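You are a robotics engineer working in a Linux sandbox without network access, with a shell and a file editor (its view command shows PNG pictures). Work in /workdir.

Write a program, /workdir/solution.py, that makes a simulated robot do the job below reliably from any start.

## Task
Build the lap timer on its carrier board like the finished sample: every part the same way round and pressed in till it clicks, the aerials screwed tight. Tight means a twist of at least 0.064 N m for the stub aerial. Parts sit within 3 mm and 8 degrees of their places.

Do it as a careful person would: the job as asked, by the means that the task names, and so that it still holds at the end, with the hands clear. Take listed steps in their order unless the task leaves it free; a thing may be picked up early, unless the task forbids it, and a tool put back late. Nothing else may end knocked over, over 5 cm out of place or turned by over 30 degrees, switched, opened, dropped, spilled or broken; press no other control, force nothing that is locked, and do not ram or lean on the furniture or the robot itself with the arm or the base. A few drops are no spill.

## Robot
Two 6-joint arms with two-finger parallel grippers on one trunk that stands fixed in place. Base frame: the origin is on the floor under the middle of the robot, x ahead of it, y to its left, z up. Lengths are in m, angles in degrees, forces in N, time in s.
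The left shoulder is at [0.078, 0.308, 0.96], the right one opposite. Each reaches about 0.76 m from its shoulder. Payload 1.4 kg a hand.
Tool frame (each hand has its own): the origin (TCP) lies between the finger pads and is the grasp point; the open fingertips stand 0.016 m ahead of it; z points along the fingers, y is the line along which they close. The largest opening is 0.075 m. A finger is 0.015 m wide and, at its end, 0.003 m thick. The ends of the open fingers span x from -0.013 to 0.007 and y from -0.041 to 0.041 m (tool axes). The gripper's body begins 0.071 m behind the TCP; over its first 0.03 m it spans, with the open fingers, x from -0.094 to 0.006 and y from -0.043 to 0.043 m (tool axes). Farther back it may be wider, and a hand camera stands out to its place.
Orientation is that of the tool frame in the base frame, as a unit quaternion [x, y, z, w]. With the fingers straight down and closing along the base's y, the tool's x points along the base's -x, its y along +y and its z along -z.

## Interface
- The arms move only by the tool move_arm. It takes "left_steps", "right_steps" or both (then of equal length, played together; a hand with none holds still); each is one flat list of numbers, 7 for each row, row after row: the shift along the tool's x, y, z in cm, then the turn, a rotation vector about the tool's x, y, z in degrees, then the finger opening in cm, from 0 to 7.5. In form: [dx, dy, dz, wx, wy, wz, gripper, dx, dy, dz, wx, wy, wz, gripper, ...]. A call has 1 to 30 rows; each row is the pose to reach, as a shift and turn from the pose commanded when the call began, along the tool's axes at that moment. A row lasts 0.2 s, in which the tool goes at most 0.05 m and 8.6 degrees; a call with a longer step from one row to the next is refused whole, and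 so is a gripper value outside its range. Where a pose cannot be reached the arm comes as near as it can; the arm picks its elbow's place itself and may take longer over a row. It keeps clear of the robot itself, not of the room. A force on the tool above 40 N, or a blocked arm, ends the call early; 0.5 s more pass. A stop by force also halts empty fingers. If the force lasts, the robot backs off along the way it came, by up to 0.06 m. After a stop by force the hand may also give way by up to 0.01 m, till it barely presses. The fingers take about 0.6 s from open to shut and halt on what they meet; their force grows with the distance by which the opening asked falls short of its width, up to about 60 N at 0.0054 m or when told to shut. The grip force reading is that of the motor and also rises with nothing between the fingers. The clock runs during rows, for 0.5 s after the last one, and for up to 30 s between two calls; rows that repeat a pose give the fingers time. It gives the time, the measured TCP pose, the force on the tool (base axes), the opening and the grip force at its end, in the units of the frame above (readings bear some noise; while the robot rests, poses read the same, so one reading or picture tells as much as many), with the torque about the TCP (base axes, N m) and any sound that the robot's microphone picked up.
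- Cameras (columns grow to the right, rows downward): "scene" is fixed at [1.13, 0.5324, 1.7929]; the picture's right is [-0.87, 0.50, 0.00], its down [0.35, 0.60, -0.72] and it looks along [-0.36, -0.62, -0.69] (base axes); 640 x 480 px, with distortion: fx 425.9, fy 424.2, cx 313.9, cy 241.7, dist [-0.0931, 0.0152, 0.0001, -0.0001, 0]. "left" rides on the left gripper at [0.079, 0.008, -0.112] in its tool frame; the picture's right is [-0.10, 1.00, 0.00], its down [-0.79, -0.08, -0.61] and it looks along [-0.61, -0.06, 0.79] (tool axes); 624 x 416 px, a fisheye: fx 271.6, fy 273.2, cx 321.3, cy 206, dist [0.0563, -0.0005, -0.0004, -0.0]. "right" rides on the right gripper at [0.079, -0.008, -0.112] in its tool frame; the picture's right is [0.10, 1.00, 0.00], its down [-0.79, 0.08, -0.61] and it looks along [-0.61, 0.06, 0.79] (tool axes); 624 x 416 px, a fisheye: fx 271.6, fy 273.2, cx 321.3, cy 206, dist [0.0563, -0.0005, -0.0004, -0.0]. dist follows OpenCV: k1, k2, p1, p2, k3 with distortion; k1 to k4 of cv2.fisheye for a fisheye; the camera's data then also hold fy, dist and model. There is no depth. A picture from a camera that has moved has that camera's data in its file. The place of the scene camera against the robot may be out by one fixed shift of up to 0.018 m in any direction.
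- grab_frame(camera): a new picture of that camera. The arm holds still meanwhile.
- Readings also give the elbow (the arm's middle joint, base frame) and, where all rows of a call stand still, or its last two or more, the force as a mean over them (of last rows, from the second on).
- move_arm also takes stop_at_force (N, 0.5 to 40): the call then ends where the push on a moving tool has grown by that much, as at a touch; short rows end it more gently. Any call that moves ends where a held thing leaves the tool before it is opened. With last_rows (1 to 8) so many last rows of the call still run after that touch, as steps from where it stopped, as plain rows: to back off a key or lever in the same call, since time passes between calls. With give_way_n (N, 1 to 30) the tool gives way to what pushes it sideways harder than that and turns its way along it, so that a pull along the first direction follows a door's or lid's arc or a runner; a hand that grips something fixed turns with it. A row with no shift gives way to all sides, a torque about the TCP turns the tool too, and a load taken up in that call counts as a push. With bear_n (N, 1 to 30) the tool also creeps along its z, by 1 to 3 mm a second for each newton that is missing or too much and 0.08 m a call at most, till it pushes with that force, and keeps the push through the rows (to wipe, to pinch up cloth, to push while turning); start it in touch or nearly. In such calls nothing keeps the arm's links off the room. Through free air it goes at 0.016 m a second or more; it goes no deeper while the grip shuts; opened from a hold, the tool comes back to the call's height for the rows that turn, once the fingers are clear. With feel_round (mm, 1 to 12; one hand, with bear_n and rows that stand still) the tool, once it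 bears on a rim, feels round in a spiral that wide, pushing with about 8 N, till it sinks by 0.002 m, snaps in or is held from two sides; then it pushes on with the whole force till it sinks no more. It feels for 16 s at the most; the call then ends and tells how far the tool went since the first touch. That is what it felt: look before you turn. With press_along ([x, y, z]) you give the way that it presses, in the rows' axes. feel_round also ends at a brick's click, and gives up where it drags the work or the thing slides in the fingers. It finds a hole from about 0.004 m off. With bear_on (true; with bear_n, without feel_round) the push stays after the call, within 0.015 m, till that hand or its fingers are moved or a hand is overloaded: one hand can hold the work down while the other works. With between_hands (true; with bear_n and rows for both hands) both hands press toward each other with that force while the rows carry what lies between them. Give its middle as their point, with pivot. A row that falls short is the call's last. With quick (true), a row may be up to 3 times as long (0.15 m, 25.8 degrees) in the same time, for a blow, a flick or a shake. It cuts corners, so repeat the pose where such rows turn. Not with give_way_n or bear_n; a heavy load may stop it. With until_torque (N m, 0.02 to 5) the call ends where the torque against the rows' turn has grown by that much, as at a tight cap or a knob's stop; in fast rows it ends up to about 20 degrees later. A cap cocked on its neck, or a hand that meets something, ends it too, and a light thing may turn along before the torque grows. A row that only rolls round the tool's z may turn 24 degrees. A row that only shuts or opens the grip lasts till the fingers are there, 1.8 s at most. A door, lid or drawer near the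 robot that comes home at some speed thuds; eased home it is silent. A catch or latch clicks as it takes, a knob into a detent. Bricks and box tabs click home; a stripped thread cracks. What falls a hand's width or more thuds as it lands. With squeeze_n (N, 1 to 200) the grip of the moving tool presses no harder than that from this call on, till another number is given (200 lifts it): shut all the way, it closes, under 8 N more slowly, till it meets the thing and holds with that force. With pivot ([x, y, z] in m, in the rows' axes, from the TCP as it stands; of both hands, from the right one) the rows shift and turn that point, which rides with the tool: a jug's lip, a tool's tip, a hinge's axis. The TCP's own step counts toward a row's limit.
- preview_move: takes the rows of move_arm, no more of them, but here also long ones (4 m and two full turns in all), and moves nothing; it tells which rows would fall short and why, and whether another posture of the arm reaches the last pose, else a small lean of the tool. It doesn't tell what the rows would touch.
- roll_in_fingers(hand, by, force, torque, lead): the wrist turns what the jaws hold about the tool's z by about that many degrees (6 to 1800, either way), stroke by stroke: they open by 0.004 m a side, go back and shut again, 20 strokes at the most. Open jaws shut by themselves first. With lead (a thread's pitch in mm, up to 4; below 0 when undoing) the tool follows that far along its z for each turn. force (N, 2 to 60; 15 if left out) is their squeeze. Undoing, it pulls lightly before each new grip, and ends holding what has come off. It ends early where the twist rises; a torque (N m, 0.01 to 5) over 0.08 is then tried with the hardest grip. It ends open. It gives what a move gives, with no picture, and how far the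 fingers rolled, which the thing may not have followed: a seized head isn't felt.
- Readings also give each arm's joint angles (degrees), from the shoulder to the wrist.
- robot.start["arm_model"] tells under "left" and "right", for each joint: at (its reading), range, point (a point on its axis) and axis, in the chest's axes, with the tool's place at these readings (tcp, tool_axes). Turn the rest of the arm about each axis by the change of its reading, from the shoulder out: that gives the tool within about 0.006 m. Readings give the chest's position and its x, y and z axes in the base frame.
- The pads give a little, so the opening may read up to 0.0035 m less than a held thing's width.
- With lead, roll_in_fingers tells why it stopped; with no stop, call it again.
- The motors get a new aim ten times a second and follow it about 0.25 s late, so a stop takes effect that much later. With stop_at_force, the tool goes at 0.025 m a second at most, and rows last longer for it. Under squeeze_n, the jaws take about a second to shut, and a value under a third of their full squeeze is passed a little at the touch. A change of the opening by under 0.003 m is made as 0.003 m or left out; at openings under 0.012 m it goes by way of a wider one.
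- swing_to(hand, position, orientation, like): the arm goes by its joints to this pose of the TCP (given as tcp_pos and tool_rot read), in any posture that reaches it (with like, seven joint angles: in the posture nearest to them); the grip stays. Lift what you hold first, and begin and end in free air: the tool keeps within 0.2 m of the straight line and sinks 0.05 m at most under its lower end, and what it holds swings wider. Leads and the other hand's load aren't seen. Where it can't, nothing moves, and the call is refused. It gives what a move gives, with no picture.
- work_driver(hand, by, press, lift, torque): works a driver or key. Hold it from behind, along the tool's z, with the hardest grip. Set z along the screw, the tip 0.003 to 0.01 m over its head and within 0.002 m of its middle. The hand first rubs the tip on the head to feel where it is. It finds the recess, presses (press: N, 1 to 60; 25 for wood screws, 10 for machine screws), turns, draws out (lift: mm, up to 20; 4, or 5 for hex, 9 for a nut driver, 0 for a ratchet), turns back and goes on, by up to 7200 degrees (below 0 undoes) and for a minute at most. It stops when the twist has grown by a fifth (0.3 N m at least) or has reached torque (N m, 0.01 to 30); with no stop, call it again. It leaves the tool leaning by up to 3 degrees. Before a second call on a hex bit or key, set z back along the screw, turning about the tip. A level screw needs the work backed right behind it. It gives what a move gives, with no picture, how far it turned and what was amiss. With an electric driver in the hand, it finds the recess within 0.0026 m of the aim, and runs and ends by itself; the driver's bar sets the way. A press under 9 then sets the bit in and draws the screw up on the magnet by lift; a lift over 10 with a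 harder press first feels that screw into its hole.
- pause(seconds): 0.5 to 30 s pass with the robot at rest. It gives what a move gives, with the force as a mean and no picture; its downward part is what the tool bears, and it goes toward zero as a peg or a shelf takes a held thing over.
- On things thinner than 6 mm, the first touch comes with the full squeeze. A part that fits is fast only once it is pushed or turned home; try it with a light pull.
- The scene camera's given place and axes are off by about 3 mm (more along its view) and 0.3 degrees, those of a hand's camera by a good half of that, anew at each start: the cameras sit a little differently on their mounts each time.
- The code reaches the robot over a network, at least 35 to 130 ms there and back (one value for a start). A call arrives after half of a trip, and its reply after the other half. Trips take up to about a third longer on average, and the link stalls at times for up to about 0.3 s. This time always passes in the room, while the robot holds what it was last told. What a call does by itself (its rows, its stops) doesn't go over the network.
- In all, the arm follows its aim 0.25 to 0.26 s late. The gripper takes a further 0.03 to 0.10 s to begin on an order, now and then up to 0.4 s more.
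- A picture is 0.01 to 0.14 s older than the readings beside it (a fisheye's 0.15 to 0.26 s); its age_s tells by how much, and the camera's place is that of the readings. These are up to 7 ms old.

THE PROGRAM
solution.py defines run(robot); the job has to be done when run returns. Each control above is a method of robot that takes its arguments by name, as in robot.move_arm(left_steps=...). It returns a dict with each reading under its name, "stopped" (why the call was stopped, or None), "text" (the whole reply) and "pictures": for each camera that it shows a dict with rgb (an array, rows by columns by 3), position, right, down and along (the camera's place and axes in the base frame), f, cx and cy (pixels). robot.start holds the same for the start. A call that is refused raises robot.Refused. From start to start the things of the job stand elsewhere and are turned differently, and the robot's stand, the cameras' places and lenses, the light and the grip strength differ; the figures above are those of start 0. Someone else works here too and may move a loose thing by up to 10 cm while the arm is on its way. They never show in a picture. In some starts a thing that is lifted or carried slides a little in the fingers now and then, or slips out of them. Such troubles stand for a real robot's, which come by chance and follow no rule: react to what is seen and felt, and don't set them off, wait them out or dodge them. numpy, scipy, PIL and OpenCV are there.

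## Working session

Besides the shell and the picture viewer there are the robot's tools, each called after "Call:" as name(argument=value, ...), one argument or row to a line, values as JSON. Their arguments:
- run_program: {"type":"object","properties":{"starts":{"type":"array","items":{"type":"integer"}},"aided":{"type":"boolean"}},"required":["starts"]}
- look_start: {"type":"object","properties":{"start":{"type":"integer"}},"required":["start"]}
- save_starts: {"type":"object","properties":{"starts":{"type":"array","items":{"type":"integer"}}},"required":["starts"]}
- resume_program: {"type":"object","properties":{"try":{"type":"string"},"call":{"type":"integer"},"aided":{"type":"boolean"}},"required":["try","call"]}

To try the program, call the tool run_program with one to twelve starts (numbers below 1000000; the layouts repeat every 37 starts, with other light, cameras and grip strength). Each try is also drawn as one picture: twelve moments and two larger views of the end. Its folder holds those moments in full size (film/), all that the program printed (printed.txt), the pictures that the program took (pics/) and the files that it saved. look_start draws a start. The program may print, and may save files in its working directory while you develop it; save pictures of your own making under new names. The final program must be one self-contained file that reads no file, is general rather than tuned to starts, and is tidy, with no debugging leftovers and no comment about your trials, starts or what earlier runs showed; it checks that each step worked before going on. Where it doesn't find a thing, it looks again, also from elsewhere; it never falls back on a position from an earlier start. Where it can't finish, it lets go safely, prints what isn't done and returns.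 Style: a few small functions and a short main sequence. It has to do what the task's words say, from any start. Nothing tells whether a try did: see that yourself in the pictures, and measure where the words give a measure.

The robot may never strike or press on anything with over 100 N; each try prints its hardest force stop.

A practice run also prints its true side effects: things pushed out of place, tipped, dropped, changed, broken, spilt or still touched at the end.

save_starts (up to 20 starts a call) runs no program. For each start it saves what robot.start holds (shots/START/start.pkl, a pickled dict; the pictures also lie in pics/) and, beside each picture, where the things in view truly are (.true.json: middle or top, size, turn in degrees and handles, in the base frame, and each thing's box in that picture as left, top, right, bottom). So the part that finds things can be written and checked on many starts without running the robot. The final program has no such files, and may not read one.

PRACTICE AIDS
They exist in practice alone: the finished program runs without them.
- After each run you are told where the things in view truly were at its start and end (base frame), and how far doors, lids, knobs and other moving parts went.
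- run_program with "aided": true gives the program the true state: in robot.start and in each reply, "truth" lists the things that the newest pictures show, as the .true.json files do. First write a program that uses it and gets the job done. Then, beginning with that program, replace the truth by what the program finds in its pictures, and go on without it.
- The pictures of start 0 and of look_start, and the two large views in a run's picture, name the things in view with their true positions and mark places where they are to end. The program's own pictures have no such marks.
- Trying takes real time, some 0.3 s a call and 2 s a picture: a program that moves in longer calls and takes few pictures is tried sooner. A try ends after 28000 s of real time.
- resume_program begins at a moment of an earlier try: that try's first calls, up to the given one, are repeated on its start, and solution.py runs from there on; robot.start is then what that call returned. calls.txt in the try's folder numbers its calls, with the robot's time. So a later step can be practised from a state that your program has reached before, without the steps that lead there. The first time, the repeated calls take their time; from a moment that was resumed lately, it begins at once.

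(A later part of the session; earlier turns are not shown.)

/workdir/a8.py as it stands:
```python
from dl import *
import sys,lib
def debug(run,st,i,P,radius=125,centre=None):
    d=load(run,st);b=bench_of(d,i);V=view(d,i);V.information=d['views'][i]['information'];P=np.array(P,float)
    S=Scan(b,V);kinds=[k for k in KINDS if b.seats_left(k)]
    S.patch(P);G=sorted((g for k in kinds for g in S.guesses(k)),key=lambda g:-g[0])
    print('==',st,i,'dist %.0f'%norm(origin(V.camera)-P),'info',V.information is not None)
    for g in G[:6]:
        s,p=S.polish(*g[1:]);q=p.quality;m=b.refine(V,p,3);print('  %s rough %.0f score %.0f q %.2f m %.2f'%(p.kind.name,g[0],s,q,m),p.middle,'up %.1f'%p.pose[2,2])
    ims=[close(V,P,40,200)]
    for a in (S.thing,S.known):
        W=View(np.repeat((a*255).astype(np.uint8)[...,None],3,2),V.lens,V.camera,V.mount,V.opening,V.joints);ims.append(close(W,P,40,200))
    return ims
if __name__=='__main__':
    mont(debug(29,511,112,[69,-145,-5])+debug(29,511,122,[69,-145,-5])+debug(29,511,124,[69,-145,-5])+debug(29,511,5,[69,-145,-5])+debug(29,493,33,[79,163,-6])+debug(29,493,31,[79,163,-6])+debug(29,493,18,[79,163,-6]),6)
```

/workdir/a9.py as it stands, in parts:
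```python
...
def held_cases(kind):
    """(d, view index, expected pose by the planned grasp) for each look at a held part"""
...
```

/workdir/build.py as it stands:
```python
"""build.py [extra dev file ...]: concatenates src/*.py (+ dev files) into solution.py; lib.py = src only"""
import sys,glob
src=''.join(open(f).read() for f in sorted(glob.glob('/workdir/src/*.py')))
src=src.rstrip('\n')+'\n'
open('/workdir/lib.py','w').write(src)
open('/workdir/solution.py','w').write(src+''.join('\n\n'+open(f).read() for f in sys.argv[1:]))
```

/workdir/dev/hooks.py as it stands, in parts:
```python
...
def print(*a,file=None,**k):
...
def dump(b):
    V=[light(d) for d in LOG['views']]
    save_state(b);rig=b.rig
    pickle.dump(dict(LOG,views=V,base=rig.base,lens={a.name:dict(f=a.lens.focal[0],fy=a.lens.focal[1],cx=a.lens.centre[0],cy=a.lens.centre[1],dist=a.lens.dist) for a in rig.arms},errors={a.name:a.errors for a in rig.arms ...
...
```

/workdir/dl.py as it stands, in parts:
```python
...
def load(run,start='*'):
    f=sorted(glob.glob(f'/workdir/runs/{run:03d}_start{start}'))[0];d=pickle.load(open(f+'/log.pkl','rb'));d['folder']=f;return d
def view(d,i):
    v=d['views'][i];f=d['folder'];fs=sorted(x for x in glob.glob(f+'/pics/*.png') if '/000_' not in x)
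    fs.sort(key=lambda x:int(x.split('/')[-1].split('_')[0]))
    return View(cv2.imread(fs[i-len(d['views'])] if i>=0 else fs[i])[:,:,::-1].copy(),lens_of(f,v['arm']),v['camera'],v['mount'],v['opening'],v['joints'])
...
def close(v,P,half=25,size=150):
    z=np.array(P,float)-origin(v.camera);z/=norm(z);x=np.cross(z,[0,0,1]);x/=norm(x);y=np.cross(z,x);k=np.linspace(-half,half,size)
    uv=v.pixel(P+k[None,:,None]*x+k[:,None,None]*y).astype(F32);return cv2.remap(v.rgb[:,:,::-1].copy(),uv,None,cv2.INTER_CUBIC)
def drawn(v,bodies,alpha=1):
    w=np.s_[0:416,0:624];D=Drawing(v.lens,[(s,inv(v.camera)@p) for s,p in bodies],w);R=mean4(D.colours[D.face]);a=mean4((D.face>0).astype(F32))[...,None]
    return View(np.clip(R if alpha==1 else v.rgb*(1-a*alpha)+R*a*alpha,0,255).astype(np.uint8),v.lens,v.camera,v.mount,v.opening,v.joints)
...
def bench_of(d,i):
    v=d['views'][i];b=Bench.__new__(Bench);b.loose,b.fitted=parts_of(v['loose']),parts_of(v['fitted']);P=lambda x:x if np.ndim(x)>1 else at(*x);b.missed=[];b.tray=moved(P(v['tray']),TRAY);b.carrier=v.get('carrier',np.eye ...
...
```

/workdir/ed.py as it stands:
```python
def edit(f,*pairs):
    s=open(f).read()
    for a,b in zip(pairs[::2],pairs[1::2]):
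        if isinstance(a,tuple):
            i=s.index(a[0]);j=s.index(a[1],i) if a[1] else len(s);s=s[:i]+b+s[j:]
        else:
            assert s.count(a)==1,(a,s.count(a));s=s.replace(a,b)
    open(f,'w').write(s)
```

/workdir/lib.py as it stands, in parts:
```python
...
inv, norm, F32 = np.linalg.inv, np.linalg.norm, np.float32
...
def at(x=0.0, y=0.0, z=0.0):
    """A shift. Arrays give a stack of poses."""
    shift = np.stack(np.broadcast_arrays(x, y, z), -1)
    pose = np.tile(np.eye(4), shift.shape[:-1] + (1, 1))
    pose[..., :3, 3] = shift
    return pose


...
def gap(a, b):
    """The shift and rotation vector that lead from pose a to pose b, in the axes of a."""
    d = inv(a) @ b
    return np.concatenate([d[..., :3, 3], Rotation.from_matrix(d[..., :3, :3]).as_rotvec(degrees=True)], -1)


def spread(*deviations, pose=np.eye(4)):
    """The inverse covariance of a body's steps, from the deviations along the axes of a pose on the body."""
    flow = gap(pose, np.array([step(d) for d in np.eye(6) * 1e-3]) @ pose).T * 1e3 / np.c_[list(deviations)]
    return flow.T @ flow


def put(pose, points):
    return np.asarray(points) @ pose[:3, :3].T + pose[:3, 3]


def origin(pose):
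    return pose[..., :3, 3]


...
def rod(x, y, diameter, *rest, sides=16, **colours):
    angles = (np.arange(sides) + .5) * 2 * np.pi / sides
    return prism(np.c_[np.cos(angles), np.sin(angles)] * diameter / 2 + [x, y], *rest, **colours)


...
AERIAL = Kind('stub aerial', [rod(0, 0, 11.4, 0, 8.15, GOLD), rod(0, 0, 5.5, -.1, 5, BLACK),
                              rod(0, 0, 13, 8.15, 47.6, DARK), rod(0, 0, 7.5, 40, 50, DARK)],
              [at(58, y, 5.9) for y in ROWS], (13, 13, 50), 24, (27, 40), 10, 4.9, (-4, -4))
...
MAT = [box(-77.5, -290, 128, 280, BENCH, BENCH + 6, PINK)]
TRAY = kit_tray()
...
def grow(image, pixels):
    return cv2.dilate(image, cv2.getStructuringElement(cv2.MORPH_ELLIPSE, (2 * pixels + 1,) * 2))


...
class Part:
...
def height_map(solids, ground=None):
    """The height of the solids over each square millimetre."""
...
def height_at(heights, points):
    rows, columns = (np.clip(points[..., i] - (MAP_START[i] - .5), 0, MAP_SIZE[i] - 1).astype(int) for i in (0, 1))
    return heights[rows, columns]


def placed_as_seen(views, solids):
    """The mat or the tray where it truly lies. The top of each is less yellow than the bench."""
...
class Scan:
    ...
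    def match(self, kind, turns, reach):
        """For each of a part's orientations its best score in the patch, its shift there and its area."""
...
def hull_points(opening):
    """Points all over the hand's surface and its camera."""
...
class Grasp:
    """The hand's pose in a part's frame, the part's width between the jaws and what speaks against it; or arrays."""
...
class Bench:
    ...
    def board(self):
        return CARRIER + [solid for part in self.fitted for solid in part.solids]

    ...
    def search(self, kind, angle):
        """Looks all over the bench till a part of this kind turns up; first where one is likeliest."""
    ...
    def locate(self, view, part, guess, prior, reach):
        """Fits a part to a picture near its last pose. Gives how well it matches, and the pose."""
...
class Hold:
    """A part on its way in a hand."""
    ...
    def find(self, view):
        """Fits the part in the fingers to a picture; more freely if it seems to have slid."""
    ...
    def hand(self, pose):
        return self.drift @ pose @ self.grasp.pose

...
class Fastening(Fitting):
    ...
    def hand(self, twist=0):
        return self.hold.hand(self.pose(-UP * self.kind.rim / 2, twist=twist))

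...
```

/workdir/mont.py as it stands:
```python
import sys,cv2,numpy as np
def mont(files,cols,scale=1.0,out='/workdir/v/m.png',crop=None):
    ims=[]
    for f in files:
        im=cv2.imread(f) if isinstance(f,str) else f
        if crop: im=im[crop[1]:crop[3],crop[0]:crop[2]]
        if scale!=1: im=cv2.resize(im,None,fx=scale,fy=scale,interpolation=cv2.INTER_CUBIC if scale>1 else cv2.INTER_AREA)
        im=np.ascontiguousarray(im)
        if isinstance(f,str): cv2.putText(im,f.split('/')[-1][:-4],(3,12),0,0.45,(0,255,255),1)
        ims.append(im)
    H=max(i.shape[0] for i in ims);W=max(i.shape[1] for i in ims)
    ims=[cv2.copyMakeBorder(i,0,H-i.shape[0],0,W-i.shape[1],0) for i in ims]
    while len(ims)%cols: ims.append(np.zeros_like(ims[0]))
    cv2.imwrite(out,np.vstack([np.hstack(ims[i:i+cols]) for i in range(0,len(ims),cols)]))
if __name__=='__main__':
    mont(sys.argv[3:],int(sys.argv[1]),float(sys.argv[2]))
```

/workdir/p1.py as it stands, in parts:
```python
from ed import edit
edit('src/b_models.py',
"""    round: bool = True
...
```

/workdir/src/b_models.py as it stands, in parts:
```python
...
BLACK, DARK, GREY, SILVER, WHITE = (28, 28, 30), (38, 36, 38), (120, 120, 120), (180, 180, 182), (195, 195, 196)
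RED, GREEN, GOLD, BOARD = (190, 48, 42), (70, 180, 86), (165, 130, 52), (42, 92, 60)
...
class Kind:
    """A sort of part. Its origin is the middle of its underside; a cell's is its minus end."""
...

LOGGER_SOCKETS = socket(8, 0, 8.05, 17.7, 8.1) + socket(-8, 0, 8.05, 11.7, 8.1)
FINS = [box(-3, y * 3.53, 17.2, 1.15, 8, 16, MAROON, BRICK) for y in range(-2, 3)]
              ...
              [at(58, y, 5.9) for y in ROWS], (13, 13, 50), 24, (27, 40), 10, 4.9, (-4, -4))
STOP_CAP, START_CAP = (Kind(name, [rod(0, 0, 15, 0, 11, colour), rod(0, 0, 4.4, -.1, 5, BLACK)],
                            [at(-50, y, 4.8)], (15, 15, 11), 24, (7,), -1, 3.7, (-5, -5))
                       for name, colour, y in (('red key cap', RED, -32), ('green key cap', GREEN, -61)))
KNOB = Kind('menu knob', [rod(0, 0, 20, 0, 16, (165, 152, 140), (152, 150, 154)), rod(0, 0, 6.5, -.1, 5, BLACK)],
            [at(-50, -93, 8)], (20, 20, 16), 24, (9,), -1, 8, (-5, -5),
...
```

View /workdir/v/m.png

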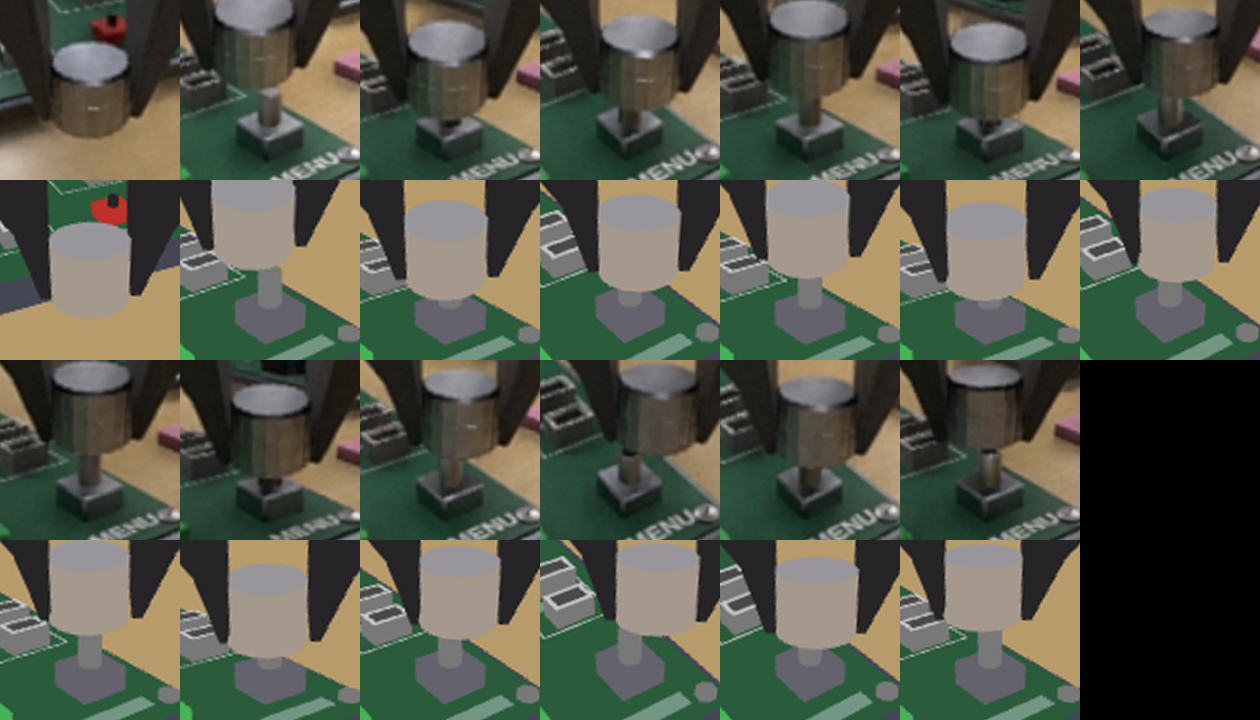

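```bash
cd /workdir; cat > a12.py <<'E'
import re,glob,sys,numpy as np
np.set_printoptions(precision=1,suppress=True,linewidth=200)
def arr(s): return np.array([float(x) for x in s.split()])
rows=[]
for f in sorted(glob.glob('runs/02[789]_*/trace.txt')):
    kind=None;cur=None
    for l in open(f):
        r=l.split(']',1)[1].strip() if ']' in l else ''
        if r.startswith('take '): kind=r[5:].split('[')[0].strip();p=None;k=0
        if r.startswith('goal SEAT') and 'None' not in r: p=re.search(r"p(-?\d+) y(-?\d+)",r).groups()
        if r.startswith('ON'):
            A=re.findall(r'\[([^\]]*)\]',r);cur=dict(f=f[5:-10],kind=kind,p=p,k=k,on=arr(A[0]),raw=arr(A[1]),want=float(r.split('want z')[1]),m=float(re.search(r' m(-?[\d.]+)',r).group(1)),ok=False);rows.append(cur);k+=1
        if r.startswith('HOOKED') and cur: A=re.findall(r'\[([^\]]*)\]',r);cur['way'],cur['aim'],cur['felt']=map(arr,A[:3])
        if cur and (re.match(r'PUSH \d+ True',r) or r.startswith('SITS True')): cur['ok']=True
for K in sys.argv[1:]:
    print('==',K)
    for x in rows:
        if K in x['kind'] and 'felt' in x and (x['f'].startswith('029') or 'aerial' in K):
            w=x['way']/np.linalg.norm(x['way']);a=np.array([-w[1],w[0]])
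            print(x['f'][-3:],x['k'],'p%3s'%x['p'][0],'OK ' if x['ok'] else '-- ','m%.2f'%x['m'],'raw-want z %.1f'%(x['raw'][2]-x['want']),'raw along/across %5.1f %5.1f'%(x['raw'][:2]@w,x['raw'][:2]@a),'gauged %5.1f'%(x['on'][:2]@w),'aim %4.1f'%(x['aim']@w),'felt %5.1f %5.1f z %.1f'%(x['felt'][:2]@w,x['felt'][:2]@a,x['felt'][2]),'felt in raw %5.1f'%((x['felt'][:2]+x['raw'][:2]-x['on'][:2])@w))
E
python a12.py knob "red key"
```

```text
== knob
483 0 p 25 OK  m0.68 raw-want z -3.0 raw along/across   1.5   0.0 gauged  -2.2 aim  0.8 felt  -0.9   1.3 z 0.0 felt in raw   2.9
490 0 p  0 OK  m0.77 raw-want z 0.8 raw along/across   1.4  -0.4 gauged   2.2 aim  0.8 felt   0.6   2.0 z 0.9 felt in raw  -0.2
493 0 p 25 OK  m0.84 raw-want z -1.8 raw along/across  -0.7  -2.6 gauged  -4.0 aim  0.8 felt  -1.3   0.0 z 0.5 felt in raw   2.0
494 0 p 30 OK  m0.71 raw-want z -2.3 raw along/across  -0.4  -3.6 gauged  -4.4 aim  0.8 felt  -1.3   0.7 z -1.1 felt in raw   2.6
495 0 p 45 OK  m0.49 raw-want z 2.3 raw along/across   1.7  -1.5 gauged   1.3 aim  0.8 felt   0.3   0.2 z 2.7 felt in raw   0.7
497 0 p 35 OK  m0.67 raw-want z -1.1 raw along/across   0.3   2.0 gauged  -2.4 aim  0.8 felt  -3.2   0.5 z 0.9 felt in raw  -0.5
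503 0 p 22 OK  m0.73 raw-want z -3.7 raw along/across  -2.3   2.1 gauged  -5.3 aim  0.8 felt   0.6  -1.5 z -0.9 felt in raw   3.6
504 0 p-15 OK  m0.59 raw-want z -0.9 raw along/across  -1.7  -2.0 gauged  -1.6 aim -0.8 felt  -2.3   0.0 z 6.1 felt in raw  -2.4
508 0 p 11 OK  m0.53 raw-want z -0.4 raw along/across  -0.4  -2.4 gauged  -0.8 aim  0.8 felt  -2.1  -0.2 z 2.3 felt in raw  -1.7
511 0 p 40 OK  m0.70 raw-want z 0.4 raw along/across   0.6  -2.8 gauged   0.2 aim  0.8 felt  -0.5   0.5 z 2.1 felt in raw  -0.1
515 0 p  0 OK  m0.75 raw-want z -2.9 raw along/across  -0.7  -1.6 gauged  -2.0 aim  0.8 felt   1.1   0.4 z -0.6 felt in raw   2.4
516 0 p 25 --  m0.74 raw-want z -2.2 raw along/across  -0.1   1.2 gauged  -3.4 aim  0.8 felt  -2.5  -0.2 z 8.0 felt in raw   0.8
516 1 p 25 --  m0.69 raw-want z -2.8 raw along/across   0.5   1.3 gauged  -3.1 aim  2.6 felt  -0.1  -0.5 z 9.0 felt in raw   3.5
516 2 p 25 --  m0.65 raw-want z -2.9 raw along/across   0.3   0.8 gauged  -3.5 aim -1.0 felt  -3.4  -1.0 z 8.3 felt in raw   0.4
516 3 p 25 --  m0.73 raw-want z -1.1 raw along/across  -0.1   1.5 gauged   1.2 aim -0.8 felt  -1.2  -1.9 z 7.4 felt in raw  -2.6
516 0 p 25 --  m0.84 raw-want z -3.3 raw along/across  -2.1   1.7 gauged  -5.5 aim  0.8 felt  -2.5  -0.1 z 6.3 felt in raw   0.9
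516 1 p 25 OK  m0.86 raw-want z -2.8 raw along/across  -2.5   3.3 gauged  -5.8 aim  2.6 felt  -0.5   1.0 z 0.5 felt in raw   2.8
== red key
483 0 p  0 OK  m0.82 raw-want z -2.5 raw along/across  -1.0   1.4 gauged  -2.5 aim  0.8 felt   2.8  -2.3 z 2.8 felt in raw   4.3
490 0 p-10 OK  m0.77 raw-want z -2.6 raw along/across  -0.4  -2.6 gauged  -0.0 aim -0.8 felt  -2.0  -1.6 z -0.2 felt in raw  -2.3
494 0 p 20 OK  m0.69 raw-want z -1.0 raw along/across   0.5   2.9 gauged  -1.1 aim  0.8 felt  -1.5   0.0 z -0.5 felt in raw   0.1
495 0 p 35 OK  m0.76 raw-want z -0.4 raw along/across   0.5  -2.5 gauged  -0.0 aim  0.9 felt  -1.1  -0.5 z -0.6 felt in raw  -0.6
497 0 p 25 OK  m0.45 raw-want z -7.2 raw along/across  -6.2  -5.4 gauged  -8.9 aim  0.8 felt   0.1   1.3 z 0.2 felt in raw   2.8
504 0 p 35 OK  m0.57 raw-want z 1.8 raw along/across   1.5   0.2 gauged   3.7 aim  0.8 felt  -0.7   0.9 z 2.0 felt in raw  -2.9
508 0 p  0 OK  m0.75 raw-want z -3.3 raw along/across  -1.7  -4.0 gauged  -1.1 aim -0.8 felt  -1.5  -0.7 z -1.1 felt in raw  -2.1
511 0 p 35 OK  m0.66 raw-want z -1.9 raw along/across  -1.2  -2.5 gauged  -4.9 aim  0.8 felt  -0.7  -0.5 z 0.0 felt in raw   3.0
515 0 p-10 OK  m0.84 raw-want z -2.4 raw along/across   0.1  -4.0 gauged   0.4 aim -0.8 felt  -2.5  -0.8 z -2.0 felt in raw  -2.8
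516 0 p-10 OK  m0.82 raw-want z -5.8 raw along/across   0.1   0.2 gauged   0.4 aim -0.8 felt  -2.9  -0.4 z -1.3 felt in raw  -3.2
```

```bash
cd /workdir; export OMP_NUM_THREADS=1 OPENBLAS_NUM_THREADS=1; cat > p.py <<'E'
from ed import edit
edit('src/b_models.py',("STOP_CAP, START_CAP = (Kind(name,","KNOB = Kind"),'''STOP_CAP, START_CAP = (key_cap(*cap) for cap in (('red key cap', RED, -32), ('green key cap', GREEN, -61)))
''',"LOGGER_SOCKETS =",'''def key_cap(name, colour, y):
    """Between the fingers a cap lies in shade, and its glossy top turns dark or grey."""
    side, tops = np.multiply(colour, .75), (np.multiply(colour, .3), np.multiply(colour, .25) + 80)
    return Kind(name, [rod(0, 0, 15, 0, 11, colour), rod(0, 0, 4.4, -.1, 5, BLACK)], [at(-50, y, 4.8)], (15, 15, 11),
                24, (7,), -1, 3.7, (-5, -5), guises=[[rod(0, 0, 15, 0, 11, tuple(side), tuple(top))] for top in tops])


LOGGER_SOCKETS =''')
E
python p.py; python build.py; cat > a13.py <<'E'
from a9 import *
class A: pass
R=[];ims=[]
for kind in (START_CAP,):
  for d,i,P,G,first in held_cases(kind):
    if first: continue
    V=view(d,i);b=bench_of(d,i);b.loose=[p for p in b.loose if p.kind is not kind];p=Part(kind,P)
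    h=Hold(b,None,p,Grasp(G,15,0));m0,s0=b.locate(V,p,P,spread(2,.7,2,1,3,1,pose=G@at(z=12)),6);m,seen=h.find(V)
    r=np.r_[gap(G,inv(seen)@P@G)[[0,1,2,4]],m,m0];R.append(r)
    if m<.6 or norm(r[:3])>4:
        print(d['folder'][-3:],i,r);c=put(P,[0,0,5])
        im=np.vstack([close(V,c,18,110),close(drawn(V,[(kind.solids,seen),(b.board(),np.eye(4)),(V.hand[:4],V.tool)]),c,18,110)]);cv2.putText(im,f"{d['folder'][-3:]}.{i} m{m:.2f}",(1,10),0,.38,(255,255,0),1);ims.append(im)
R=np.array(R);print(len(R),R.mean(0),R.std(0));mont(ims[:36],12)
E
time python a13.py | tail -50
```

```text
483 29 [ 2.54 -0.01  0.06 -5.37  0.54  0.38]
490 35 [  8.52   0.28   5.82 -11.67   0.73   0.4 ]
490 38 [  8.34   0.26   5.39 -11.74   0.7    0.4 ]
490 39 [  5.89   0.09  10.11 -21.63   0.71   0.56]
490 54 [  4.85   0.85   1.48 -16.9    0.67   0.55]
490 56 [  3.98   0.65   0.2  -10.17   0.71   0.6 ]
490 60 [ 10.45   0.12   8.03 -23.27   0.78   0.56]
490 64 [ 5.79 -0.02  8.73 -3.99  0.72  0.53]
490 69 [ 1.01 -0.31 -0.04 -1.08  0.59  0.59]
494 36 [-1.12 -0.01 -0.95 -0.96  0.28  0.28]
503 33 [ 1.22 -0.26 -0.11 -0.76  0.59  0.59]
503 36 [ 1.12  0.01 -0.06 -1.2   0.6   0.6 ]
503 39 [ 1.26 -0.16 -0.11 -0.68  0.6   0.6 ]
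503 52 [ 0.54  0.51  0.06 -0.03  0.17  0.17]
503 86 [-0.63  0.23 -1.3   0.07  0.24  0.24]
503 98 [ 5.01  0.47  3.19 -5.94  0.6   0.2 ]
508 34 [ 8.34 -0.26  4.63 -8.1   0.68  0.16]
508 48 [  8.61   0.27   6.65 -11.39   0.85   0.6 ]
142 [ 1.78  0.06  0.45 -1.73  0.73  0.71] [1.8  0.28 1.68 3.61 0.11 0.14]
real	0m32.474s
user	0m31.733s
sys	0m0.665s
```

View /workdir/v/m.png

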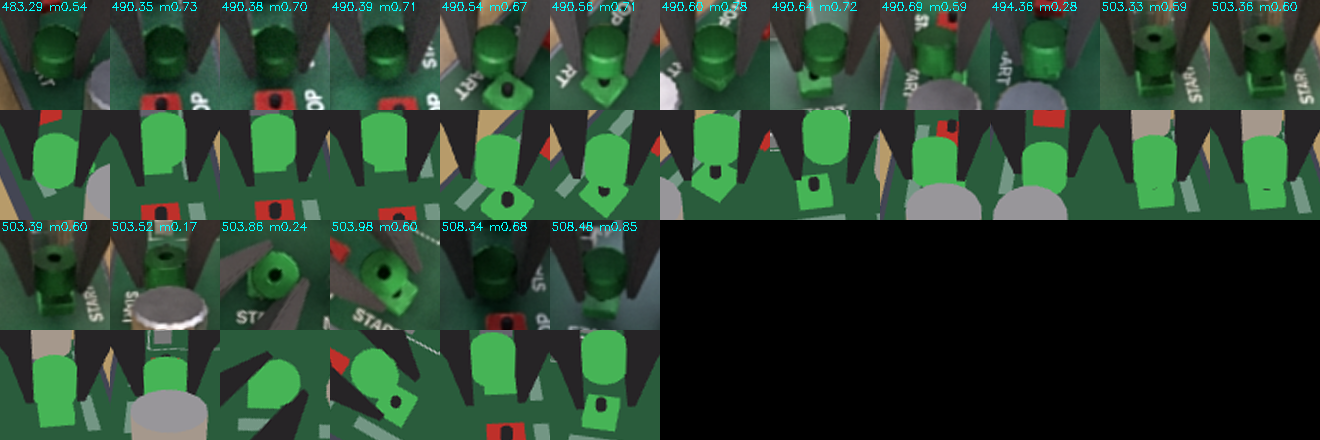

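```bash
cd /workdir; T(){ awk -v a=$2 -v b=$3 '{n=substr($1,2)+0} n>=a&&n<=b' runs/029_start$1/trace.txt | sed -E 's/^\[([0-9]+) [0-9]+ [0-9\/]+\] +/\1 /; s/ +/ /g; s/\[ /[/g' | grep -v "${4:-locate}" | cut -c1-210; echo; }; T 495 68 81; T 495 178 200; T 504 170 184; T 493 372 384; T 511 300 333
```

```text
68 RESULT menu knob 0 True 148.2 
68 INSTALL green key cap [-50. -61. 4.8]
70 scan v24 [-10.8 120.6 -4.4] ['green key cap [-10.7 120.7 -6.1] yaw -10 tilt 1 q0.33']
70 take green key cap [-10.7 120.7 -6.1] yaw -10 tilt 1 q0.33 left p41 y-70 l0 cost 66.9
72 lower 12 0 [4.9 0.7 4.8] lag [-1.9 15. -15. 15. -3.3 -3.8]
74 <move_arm> {'stopped': 'stopped in row 11 (left hand): the force on the tool passed its limit at 40 N (the readings are from after the stop); the commanded pose is now the measured one'}
76 lower 26 0 [3.4 -5.1 -2.2] lag [-1.9 15. -15. 15. -3.3 -3.8]
76 ABANDON w24.1 [-16.9 128.5 9.3]
79 TROUBLE the hand did not get down to the green key cap 
81 scan v26 [-10.2 119.2 -6. ] ['green key cap [-11.8 120.2 -6.1] yaw -9 tilt 1 q0.56']
81 TROUBLE the green key cap cannot be gripped as it lies 

178 RESULT fuse 0 True 532.1 
178 INSTALL stub aerial [58. -27. 5.9]
180 scan v52 [-105.2 70.8 -5.2] ['video receiver [-154.1 57. -4.9] yaw 146 tilt 0 q0.79', 'stub aerial [-104. 69.1 -5.1] yaw 103 tilt 90 q0.72', 'stub aerial [-121.6 136.9 -5.4] yaw -12 tilt 92 q0.76', 'video r
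180 take stub aerial [-104. 69.1 -5.1] yaw 103 tilt 90 q0.72 left p-30 y103 l0 cost 11.0
182 lower 12 0 [0.9 -0. 0.6] lag [-0.5 1.1 -2.9 1. -1.6 -0.5]
184 lower 26 0 [-1. 1.2 -6.9] lag [-0.5 1.1 -2.9 1. -1.6 -0.5]
184 ABANDON w21.6 [-108.6 85.3 16.2]
187 TROUBLE the hand did not get down to the stub aerial 
189 scan v54 [-104.3 69.2 -4.8] ['video receiver [-154.8 57.3 -4.2] yaw 146 tilt 0 q0.81', 'stub aerial [-104.3 69.3 -4.8] yaw 103 tilt 90 q0.86', 'video receiver [-115.8 7.3 -4.4] yaw -169 tilt 0 q0.70', 'stub
189 take stub aerial [-104.3 69.3 -4.8] yaw 103 tilt 90 q0.86 left p-30 y103 l0 cost 16.0
191 lower 12 0 [0.4 1.3 0.4] lag [-1.8 1.7 -4.7 5.5 -0.6 -4.8]
193 lower 26 0 [-0.8 -0.1 -6.9] lag [-1.8 1.7 -4.7 5.5 -0.6 -4.8]
193 ABANDON w22.0 [-109.1 86.5 16.2]
196 TROUBLE the hand did not get down to the stub aerial 
198 scan v56 [-104.4 69.2 -4.5] ['video receiver [-154.4 57. -4.3] yaw 146 tilt 0 q0.63', 'stub aerial [-103.9 69.1 -4.9] yaw 103 tilt 90 q0.84', 'video receiver [-115.8 6.8 -4.5] yaw -169 tilt 0 q0.39']
198 take stub aerial [-103.9 69.1 -4.9] yaw 103 tilt 90 q0.84 left p15 y-77 l-0 cost 19.9
200 lower 12 0 [1. 1.3 0.9] lag [-1.2 -0.1 -1.8 0.9 1.4 -0.9]

173 scan v43 [-152. -83. -5.6] ['video receiver [-117.3 -54.4 -4.2] yaw 176 tilt 1 q0.60', 'fuse [-148.9 -89. -5.9] yaw -151 tilt 90 q0.56', 'buzzer [-119.8 -110.7 -3.5] yaw 69 tilt 0 q0.45']
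173 take fuse [-148.9 -89. -5.9] yaw -151 tilt 90 q0.56 left p-35 y-151 l-0 cost 12.4
175 lower 12 0 [0.8 0.6 2.3] lag [-0.9 -13.7 15. -12.7 0.9 -2.5]
177 lower 26 0 [-2. 2.3 -5.3] lag [-0.9 -13.7 15. -12.7 0.9 -2.5]
177 ABANDON w22.7 [-160.1 -95.2 15.9]
180 TROUBLE the hand did not get down to the fuse 
183 scan v45 [-148.3 -87.5 -6.3] ['video receiver [-117.8 -53. -4.1] yaw 175 tilt 0 q0.56', 'fuse [-149.5 -87.5 -5.9] yaw -149 tilt 89 q0.55', 'buzzer [-120.9 -108.9 -3.3] yaw 65 tilt 0 q0.57']
183 take fuse [-149.5 -87.5 -5.9] yaw -149 tilt 89 q0.55 right p49 y31 l0 cost 16.9

372 lower 8 1 [-0.5 0.2 -1. ] lag [-1.5 3.7 -7.7 5.5 -1.8 -0.6]
373 HOOKED [1.9 -0.6] [0.8 -0.2] [-2.8 -0.2 0.1 0.1 0.8 -0.4]
374 AT [0.2 -0.1 2.4 -0.2 -0.5 0.2] raw [2.3 -0.7 1.9 -0.4 -1.1 0.1] slip [0.6 -0.1 -1.6 -0.8 1.3 1. ] m0.89 
374 SITS True [0.2 2.4 0.5]
376 STROKE 40 4 40 w11.6 stud [-4.8 -3.2 -3.7] hand 0 (array([56.7, -92.4, 32.4]), 139.0, 0)
379 <move_arm> {'stopped': 'stopped in row 1 (left hand): the force on the tool passed its limit at 40 N (the readings are from after the stop); the commanded pose is now the measured one'}
381 FASTEN right p55 y60 l0 [-2. -7.5 32.4] 75 slack 11
384 lower 12 0 [0.4 -0.8 -0.5] lag [-0.8 0.8 -0.5 -0. -0.2 0.3]

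301 lower 8 1 [-0.7 -0.7 0.7] lag [-2. 2.7 -6.2 3.9 -4.1 -3.2]
302 HOOKED [-1. -1.] [0. 0.] [4.5 1.5 3.3 0.1 -1. -0.4]
303 PUSH 21 False [3.6 1.1 5.6 0.3 -0.9 -0.1]
304 PUSH 28 False [5. 2.8 4.9 1. -0.7 -0.1]
305 AT [0.3 1.1 5.1 1.1 -0.8 -0.1] raw [0.1 0.8 5.3 1.2 -0.7 -9.4] slip [-1.6 -0.2 2.8 0. 1.6 -0. ] m0.91 
305 SPIN buzzer [58.2 -53.1 13.5] yaw 90 tilt 1 q0.59 (array([70.4, -42. , 13.4]), 99.0, 0)
305 SITS False [1.1 5.1 1.4]
307 FREE True 19.5
309 lower 12 0 [0.9 -0.2 1.2] lag [-0.1 -2. 1.8 -2.6 1.5 -0.8]
310 AT [-4.1 1.4 11.6 -5.8 -5.6 4. ] raw [-3.9 1.7 11.4 -6.1 -5.2 16.2] slip [-1.6 -0.2 2.8 0.1 2. -0.1] m0.84 
310 SPIN buzzer [53. -51.8 20.1] yaw 94 tilt 8 q0.59 (array([65.4, -41.1, 20.4]), 103.0, 9)
311 lower 8 1 [-1.1 -1.5 -1.5] lag [-0.1 -2. 1.8 -2.6 1.5 -0.8]
313 ON [-2.1 1.7 7.7 -6.2 -6.2 3.9] raw [-1.4 2.7 6.8 -6.5 -6. 10.5] slip [-2.3 -0.1 4. 0. 2.1 -0. ] m0.86 want z7.9
313 SPIN buzzer [55. -51.4 16.1] yaw 94 tilt 9 q0.59 (array([68.4, -39.1, 15.4]), 102.0, 9)
316 lower 8 1 [-0.1 0.1 0.4] lag [-0.1 -2. 1.8 -2.6 1.5 -0.8]
317 <move_arm> {'stopped': 'stopped in row 30 (right hand): the force on the tool passed its limit at 40 N (the readings are from after the stop); the commanded pose is now the measured one'}
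318 <swing_to> {'stopped': 'stopped (right hand): the force on the tool passed its limit at 40 N (the readings are from after the stop); the commanded pose is now the measured one'}
319 HOOKED [-1. 1.] [1. 1.5] [7.6 2.5 1.4 0.2 -1.5 3. ]
320 CARRIER [10.6 2.7 0. 0. 0. -1.2]
320 AT [1.7 3.7 3.4 1.3 -1.9 4. ] raw [1.8 3.8 3.3 1.8 -1.8 -13. ] slip [-2.4 0. 3.8 0.1 2.4 -0. ] m0.89 
320 SPIN buzzer [69. -49. 11.9] yaw 93 tilt 2 q0.59 (array([70.4, -42. , 14.4]), 102.0, 2)
320 SITS True [4.1 3.4 2.3]
323 <move_arm> {'stopped': 'stopped in row 1 (right hand): the force on the tool passed its limit at 40 N (the readings are from after the stop); the commanded pose is now the measured one'}
325 FASTEN right p30 y44 l0 [-4.8 4.8 25.7] 0 slack 16
327 lower 12 0 [0.5 -1.2 -1.1] lag [-1.6 -1.2 5.3 -5.3 -1.4 -1.8]
328 CARRIER [-1.9 2. 0. 0. 0. -0.1]
329 lower 26 1 [-0.2 0.6 0.5] lag [-1.6 -1.2 5.3 -5.3 -1.4 -1.8]
330 <move_arm> {'heard': 'snap'}
330 PUSH 30 True [3. 0.2 5.2 0.2 -0.8 0. ]
333 RESULT buzzer 0 True 660.2 
333 INSTALL stub aerial [58. 27. 5.9]
```

```bash
cd /workdir; export OMP_NUM_THREADS=1 OPENBLAS_NUM_THREADS=1; cat > a11.py <<'E'
from dl import *
d=load(29,495)
V=view(d,53);b=bench_of(d,53)
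T=at(z=-26+6.9)@V.tool
print(origin(V.tool),origin(V.camera))
P=put(T,hull_points(22));H=height_map([s for p in b.loose for s in p.solids if p.kind is not AERIAL],b.ground)
for g in (0,5,10,20):
    c=P[:,2]-height_at(grow(H,g) if g else H,P);i=np.argsort(c)[:3];print(g,c[i],hull_points(22)[i].tolist(),P[i[0]])
print([(p.kind.name,p.middle) for p in b.loose if norm(p.middle-[-100,20,0])<130])
print([(p.kind.name,put(inv(T),p.middle+[0,0,8])) for p in b.fitted])
mont([V.rgb[:,:,::-1],view(d,52).rgb[:,:,::-1]],2)
E
python a11.py | cut -c1-530; grep -n "^18[2-5] " runs/029_start495/calls.txt | cut -c1-400
```

```text
[-109.33   94.09   29.62] [-114.04   79.03  167.68]
0 [5.21 5.21 5.25] [[-6.0, 14.0, 16.0], [-6.0, 11.5, 16.0], [-6.0, -11.5, 16.0]] [-122.32   88.32   -6.39]
5 [5.21 5.21 5.25] [[-6.0, 14.0, 16.0], [-6.0, 11.5, 16.0], [-6.0, -11.5, 16.0]] [-122.32   88.32   -6.39]
10 [1.24 1.31 5.21] [[-55.0, -11.5, -38.0], [-55.0, -28.0, -38.0], [-6.0, 14.0, 16.0]] [-113.57  161.51   16.7 ]
20 [-8.91 -7.7  -5.17] [[-95.0, -11.5, -48.0], [-95.0, -34.0, -48.0], [-95.0, 11.5, -48.0]] [-122.77  200.2     5.82]
[('video receiver', array([-154.13,   56.96,   -4.9 ])), ('stub aerial', array([-103.97,   69.14,   -5.1 ])), ('stub aerial', array([-121.58,  136.88,   -5.37])), ('video receiver', array([-115.45,    6.95,   -4.68])), ('stub aerial', array([-113.33,  -78.38,   -5.14]))]
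[('menu knob', array([177.23, -14.38,  84.19])), ('red key cap', array([122.7 , -28.51,  60.1 ])), ('fuse', array([  71.35, -153.49,   31.8 ]))]
182:182 546.4 s move_arm
183:183 546.5 s grab_frame
184:184 549.5 s move_arm
185:185 550.5 s move_arm
```

View /workdir/v/m.png

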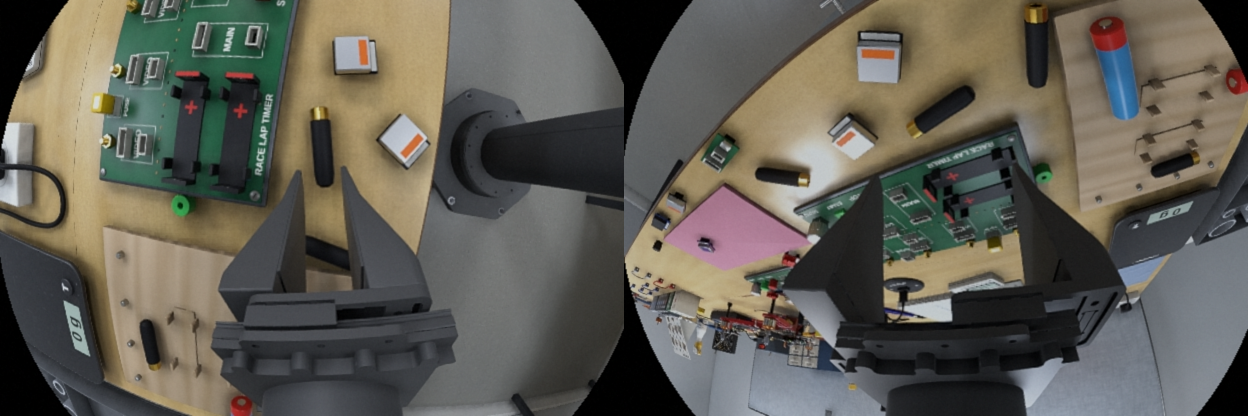

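```bash
cd /workdir; export OMP_NUM_THREADS=1 OPENBLAS_NUM_THREADS=1; python a8.py | cut -c1-150; cat ev.py
```

```text
== 511 112 dist 193 info True
  logger rough 100 score 102 q 0.43 m 0.65 [  68.28 -143.84   -6.02] up 1.0
  logger rough 86 score 87 q 0.40 m 0.38 [  65.05 -146.93   -5.08] up 1.0
  video receiver rough 82 score 82 q 0.30 m 0.49 [  69.11 -143.77   -4.18] up 1.0
  logger rough 81 score 83 q 0.38 m 0.42 [  70.72 -141.07   -5.47] up 1.0
  video receiver rough 77 score 77 q 0.27 m 0.37 [  69.08 -146.69   -4.17] up 1.0
  video receiver rough 77 score 80 q 0.26 m 0.55 [  68.26 -141.53   -4.11] up 1.0
== 511 122 dist 273 info True
  video receiver rough 123 score 121 q 0.43 m 0.42 [  66.52 -142.28   -4.08] up 1.0
  video receiver rough 119 score 116 q 0.43 m 0.55 [  67.6  -147.38   -4.07] up 1.0
  video receiver rough 107 score 106 q 0.35 m 0.39 [  65.44 -144.12   -4.09] up 1.0
  logger rough 106 score 107 q 0.48 m 0.60 [  67.52 -143.75   -5.29] up 1.0
  video receiver rough 105 score 103 q 0.36 m 0.39 [  66.19 -142.42   -4.15] up 1.0
  logger rough 96 score 95 q 0.44 m 0.46 [  70.31 -140.84   -5.13] up 1.0
== 511 124 dist 286 info False
  video receiver rough 109 score 109 q 0.43 m 0.48 [  66.09 -146.23   -4.08] up 1.0
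  video receiver rough 105 score 101 q 0.35 m 0.24 [  64.25 -151.74   -4.12] up 1.0
  video receiver rough 99 score 98 q 0.34 m 0.31 [  62.93 -146.41   -4.11] up 1.0
  logger rough 94 score 95 q 0.41 m 0.70 [  67.25 -147.27   -5.3 ] up 1.0
  video receiver rough 89 score 100 q 0.36 m 0.19 [  61.68 -148.36   -4.15] up 1.0
  logger rough 86 score 89 q 0.41 m 0.40 [  64.04 -148.32   -5.12] up 1.0
== 511 5 dist 297 info True
  menu knob rough 114 score 111 q 0.58 m 0.53 [  61.12 -145.34   -3.46] up 1.0
  video receiver rough 100 score 100 q 0.39 m 0.41 [  66.74 -144.28   -4.06] up 1.0
  video receiver rough 99 score 98 q 0.35 m 0.18 [  63.86 -146.63   -4.11] up 1.0
  video receiver rough 87 score 88 q 0.30 m 0.30 [  63.43 -145.12   -4.1 ] up 1.0
  video receiver rough 81 score 95 q 0.33 m 0.20 [  64.3  -148.49   -4.05] up 1.0
  menu knob rough 77 score 100 q 0.53 m 0.43 [  58.96 -146.68   -1.79] up 0.0
== 493 33 dist 289 info True
  red key cap rough 11 score 15 q 0.24 m 0.69 [ 75.64 161.6   -4.3 ] up -0.0
  red key cap rough 11 score 15 q 0.24 m 0.69 [ 75.62 161.6   -4.3 ] up 0.0
  red key cap rough 7 score 13 q 0.14 m 0.81 [ 75.05 160.91  -4.32] up 0.0
  fuse rough 0 score -6 q -0.05 m 0.28 [ 73.96 160.91  -5.7 ] up 0.0
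  fuse rough 0 score -39 q -0.26 m 0.38 [ 77.69 163.01  -5.69] up 0.0
  fuse rough 0 score -35 q -0.24 m 0.37 [ 78.56 163.51  -5.67] up 0.0
== 493 31 dist 307 info False
  processor rough 12 score 15 q 0.04 m -0.04 [ 78.92 182.75  -0.64] up -0.0
  stub aerial rough 11 score 10 q 0.04 m 0.02 [ 77.92 182.43  -5.21] up -0.0
  stub aerial rough 10 score 11 q 0.04 m 0.10 [ 76.81 180.56  -5.29] up -0.0
  red key cap rough 8 score 10 q 0.10 m 0.62 [ 77.22 164.04  -4.25] up 0.0
  red key cap rough 8 score 10 q 0.10 m 0.60 [ 77.26 163.98  -4.24] up -0.0
  red key cap rough 7 score 10 q 0.11 m 0.57 [ 76.85 165.9   -4.29] up 0.0
== 493 18 dist 305 info True
  red key cap rough 7 score 12 q 0.18 m 0.67 [ 74.66 161.02  -4.31] up -0.0
  red key cap rough 7 score 12 q 0.18 m 0.67 [ 74.66 161.02  -4.31] up 0.0
  menu knob rough 3 score 15 q 0.11 m 0.41 [ 77.09 159.65  -1.84] up -0.0
  menu knob rough 3 score 15 q 0.11 m 0.42 [ 77.18 159.64  -1.84] up 0.0
  green key cap rough 1 score 5 q 0.08 m 0.08 [ 77.19 160.61  -4.3 ] up -0.0
  green key cap rough 1 score 5 q 0.08 m 0.07 [ 77.19 160.63  -4.3 ] up 0.0
from dl import *
from multiprocessing import Pool
import re,sys
def jobs(runs):
    J=[]
    for r in runs:
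        for f in sorted(glob.glob(f'/workdir/runs/{r:03d}_start*')):
            st=f.split('start')[-1]
            if not glob.glob(f+'/log.pkl'): continue
            S=[(int(m.group(1)),np.array(m.group(2).split(),float)) for m in re.finditer(r'scan v(\d+) \[([^\]]*)\]',open(f+'/trace.txt').read())]
            J.append((r,st,S))
    return J
def one(x):
    run,st,S=x;d=load(run,st);out=[];TB=np.round((-d['base'][:2,3])/50)*50+[1.5,0];seen=set()
    k=0;V=[view(d,i) for i in range(S[4][0]-3,S[4][0]+1)];mat=shifted_as_seen(V,MAT);tray=shifted_as_seen([view(d,i) for i in range(S[8][0]-2,S[8][0]+1)],TRAY);print(st,(mat[0].corners[0]-MAT[0].corners[0])[:2],(tray[0].corners[0]-TRAY[0].corners[0])[:2],d['views'][-1]['tray'][:2],end=';')
    for n,(i,c) in enumerate(S):
        if n<9: i=i-(4-n if n<5 else 8-n)
        rad=125 if n<9 else 60
        if not d['views'][i]['truth'] or (n<9 and 'close' in sys.argv) : continue
        v=view(d,i);b=bench_of(d,S[n][0] if n>=9 else min(S[8][0]+1,len(d['views'])-1));b.fitted=bench_of(d,i).fitted;b.loose=[];b.mat=mat;b.tray=tray;v.information=d['views'][i]['information']
        b.scan(v,c,rad);P=b.loose;truth=d['views'][i]['truth']
        T=[(NAMES[t['name']],np.multiply(t['centre'],1e3)-[*TB,771.6],t) for t in truth if t['name'] in NAMES]
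        T=[t for t in T if abs(t[1][0])>73 or abs(t[1][1])>113];used=set()
        for k,m,t in T:
            q=[p for p in P if norm((p.middle-m)[:2])<16];px=v.pixel(m+np.array([[a,b,0] for a in(-14,14) for b in(-14,14)])).astype(int)
            vis=(px>=0).all() and (px<[624,416]).all() and v.clear[px[:,1],px[:,0]].all()
            q.sort(key=lambda p:norm(p.middle-m));tag=f'{run}/{st}'
            if q:
                p=q[0];used.add(p);tilt=np.degrees(np.arccos(np.clip(p.pose[2,2],-1,1)))
                if p.kind is not k: r='kind:'+p.kind.name
                elif k is not CELL and min(abs(tilt-t['tilt']),abs(180-tilt-t['tilt']) if t['tilt']==90 else 999)>25: r=f"tilt {tilt:.0f} vs {t['tilt']}"
                elif k.symmetry==1 and t['tilt']<45 and abs((np.degrees(np.arctan2(p.pose[1,0],p.pose[0,0]))-t['yaw']-90+180)%360-180)>15: r='yaw'
                elif abs(p.middle[2]-m[2])>3.2: r='z%.0f'%(p.middle[2]-m[2])
                else: r='ok'
                out.append((tag,i,k.name,r,vis,p.quality,close(v,m,35,96),close(drawn(v,[(p.kind.solids,p.pose)]),m,35,96),rad) if r!='ok' else (tag,i,k.name,r,vis,p.quality,0,0,rad))
            elif vis and norm((m-c)[:2])<rad-15:
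                Sc=Scan(b,v);out.append((tag,i,k.name,'miss',vis,0,close(v,m,35,96),close(View(np.uint8(np.dstack([Sc.thing*255]*3)),v.lens,v.camera,v.mount,v.opening,v.joints),m,35,96),rad))
        for p in P:
            if p not in used and not(p.kind in(STOP_CAP,START_CAP,KNOB,AERIAL) and len(truth)>=16 and p.quality>.2 and (abs(p.middle[0])>73 or abs(p.middle[1])>113)): out.append((tag,i,p.kind.name,'extra',True,p.quality,close(v,p.middle,35,96),close(drawn(v,[(p.kind.solids,p.pose)]),p.middle,35,96),rad))
    return out
if __name__=='__main__':
    R=sum(Pool(2).map(one,jobs([int(a) for a in sys.argv[1:] if a.isdigit()]),1),[]);ims=[];pickle.dump(R,open('ev.pkl','wb'))
    for k in KINDS:
        q=[r[5] for r in R if r[2]==k.name and r[3]=='ok' and r[4]];print(k.name[:8],len(q),np.percentile(q,[0,10,50]) if q else '',end='; ')
    for r in sorted(R,key=lambda r:(r[3][:1],r[2])):
        if r[3]!='ok':
            im=np.vstack(r[6:8]);cv2.putText(im,f'{r[0][3:]}.{r[1]} {r[2][:7]}',(1,10),0,.36,(255,0,0),1);cv2.putText(im,f'{r[3][:11]} {r[5]:.2f}',(1,106),0,.36,(0,0,255),1);ims.append(im)
    print(len(ims));mont(ims[:70],14)
```

View /workdir/v/m.png

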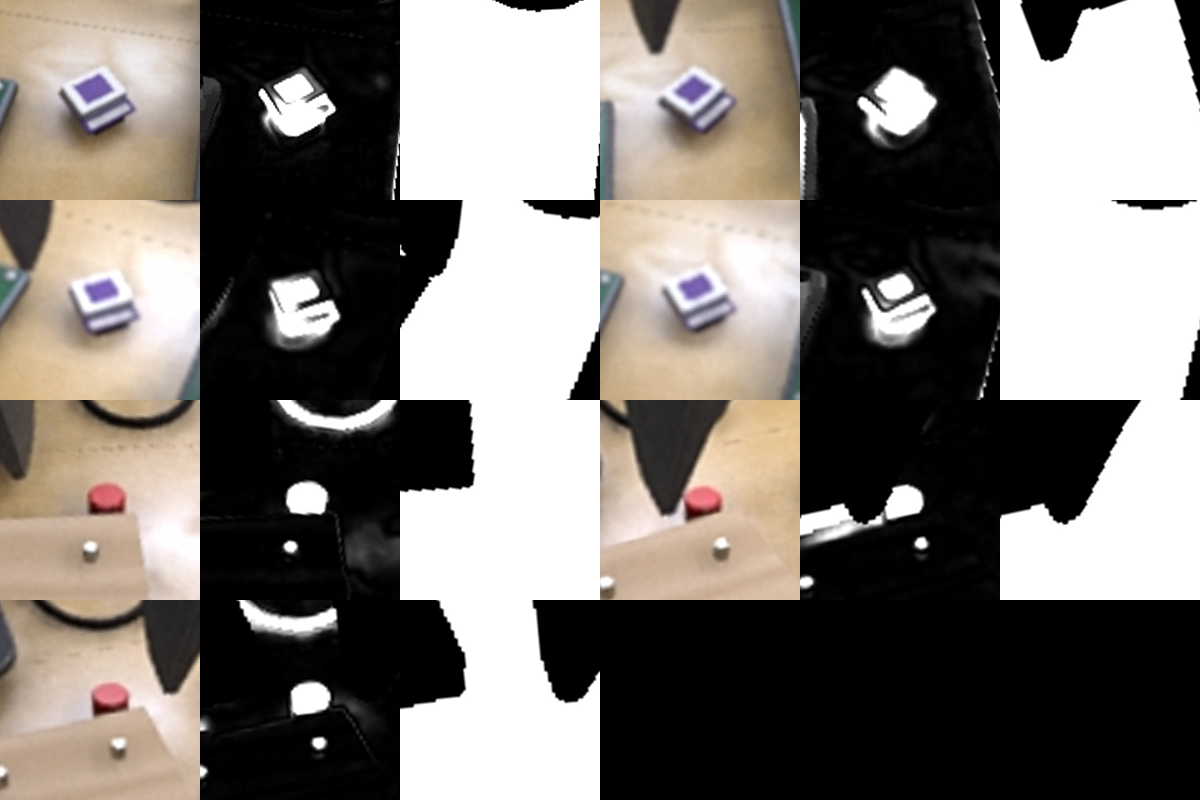

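```bash
cd /workdir; export OMP_NUM_THREADS=1 OPENBLAS_NUM_THREADS=1; cat > p.py <<'E'
from ed import edit
edit('ev.py',("    k=0;V=[view","    for n,(i,c)"),"    mat=placed_as_seen([view(d,i) for i in range(S[4][0]-3,S[4][0]+1)],MAT);tray=placed_as_seen([view(d,i) for i in range(S[8][0]-2,S[8][0]+1)],TRAY)\n",
"        rad=125 if n<9 else 60\n","        rad=125 if n<9 else 60\n        if n>=9 and (c[2]==0 or any(norm(c-o)<12 for o in seen)): continue\n        if n>=9: seen.add(tuple(c))\n",
"pickle.dump(R,open('ev.pkl','wb'))","pickle.dump(R,open(os.environ.get('OUT','ev.pkl'),'wb'))","import re,sys","import re,sys,os")
E
python p.py; (time OUT=ev_base.pkl python ev.py 29) > ev_base.log 2>&1 &
sleep 5; ls runs | sed 's/_start.*//' | uniq -c | tail -12; cat ed.py
```

```text
      1 020
      6 021
      4 022
      9 023
      1 024
     12 025
      4 026
      1 027
     12 028
     12 029
      1 fake1
      1 fake3
def edit(f,*pairs):
    s=open(f).read()
    for a,b in zip(pairs[::2],pairs[1::2]):
        if isinstance(a,tuple):
            i=s.index(a[0]);j=s.index(a[1],i) if a[1] else len(s);s=s[:i]+b+s[j:]
        else:
            assert s.count(a)==1,(a,s.count(a));s=s.replace(a,b)
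    open(f,'w').write(s)
```

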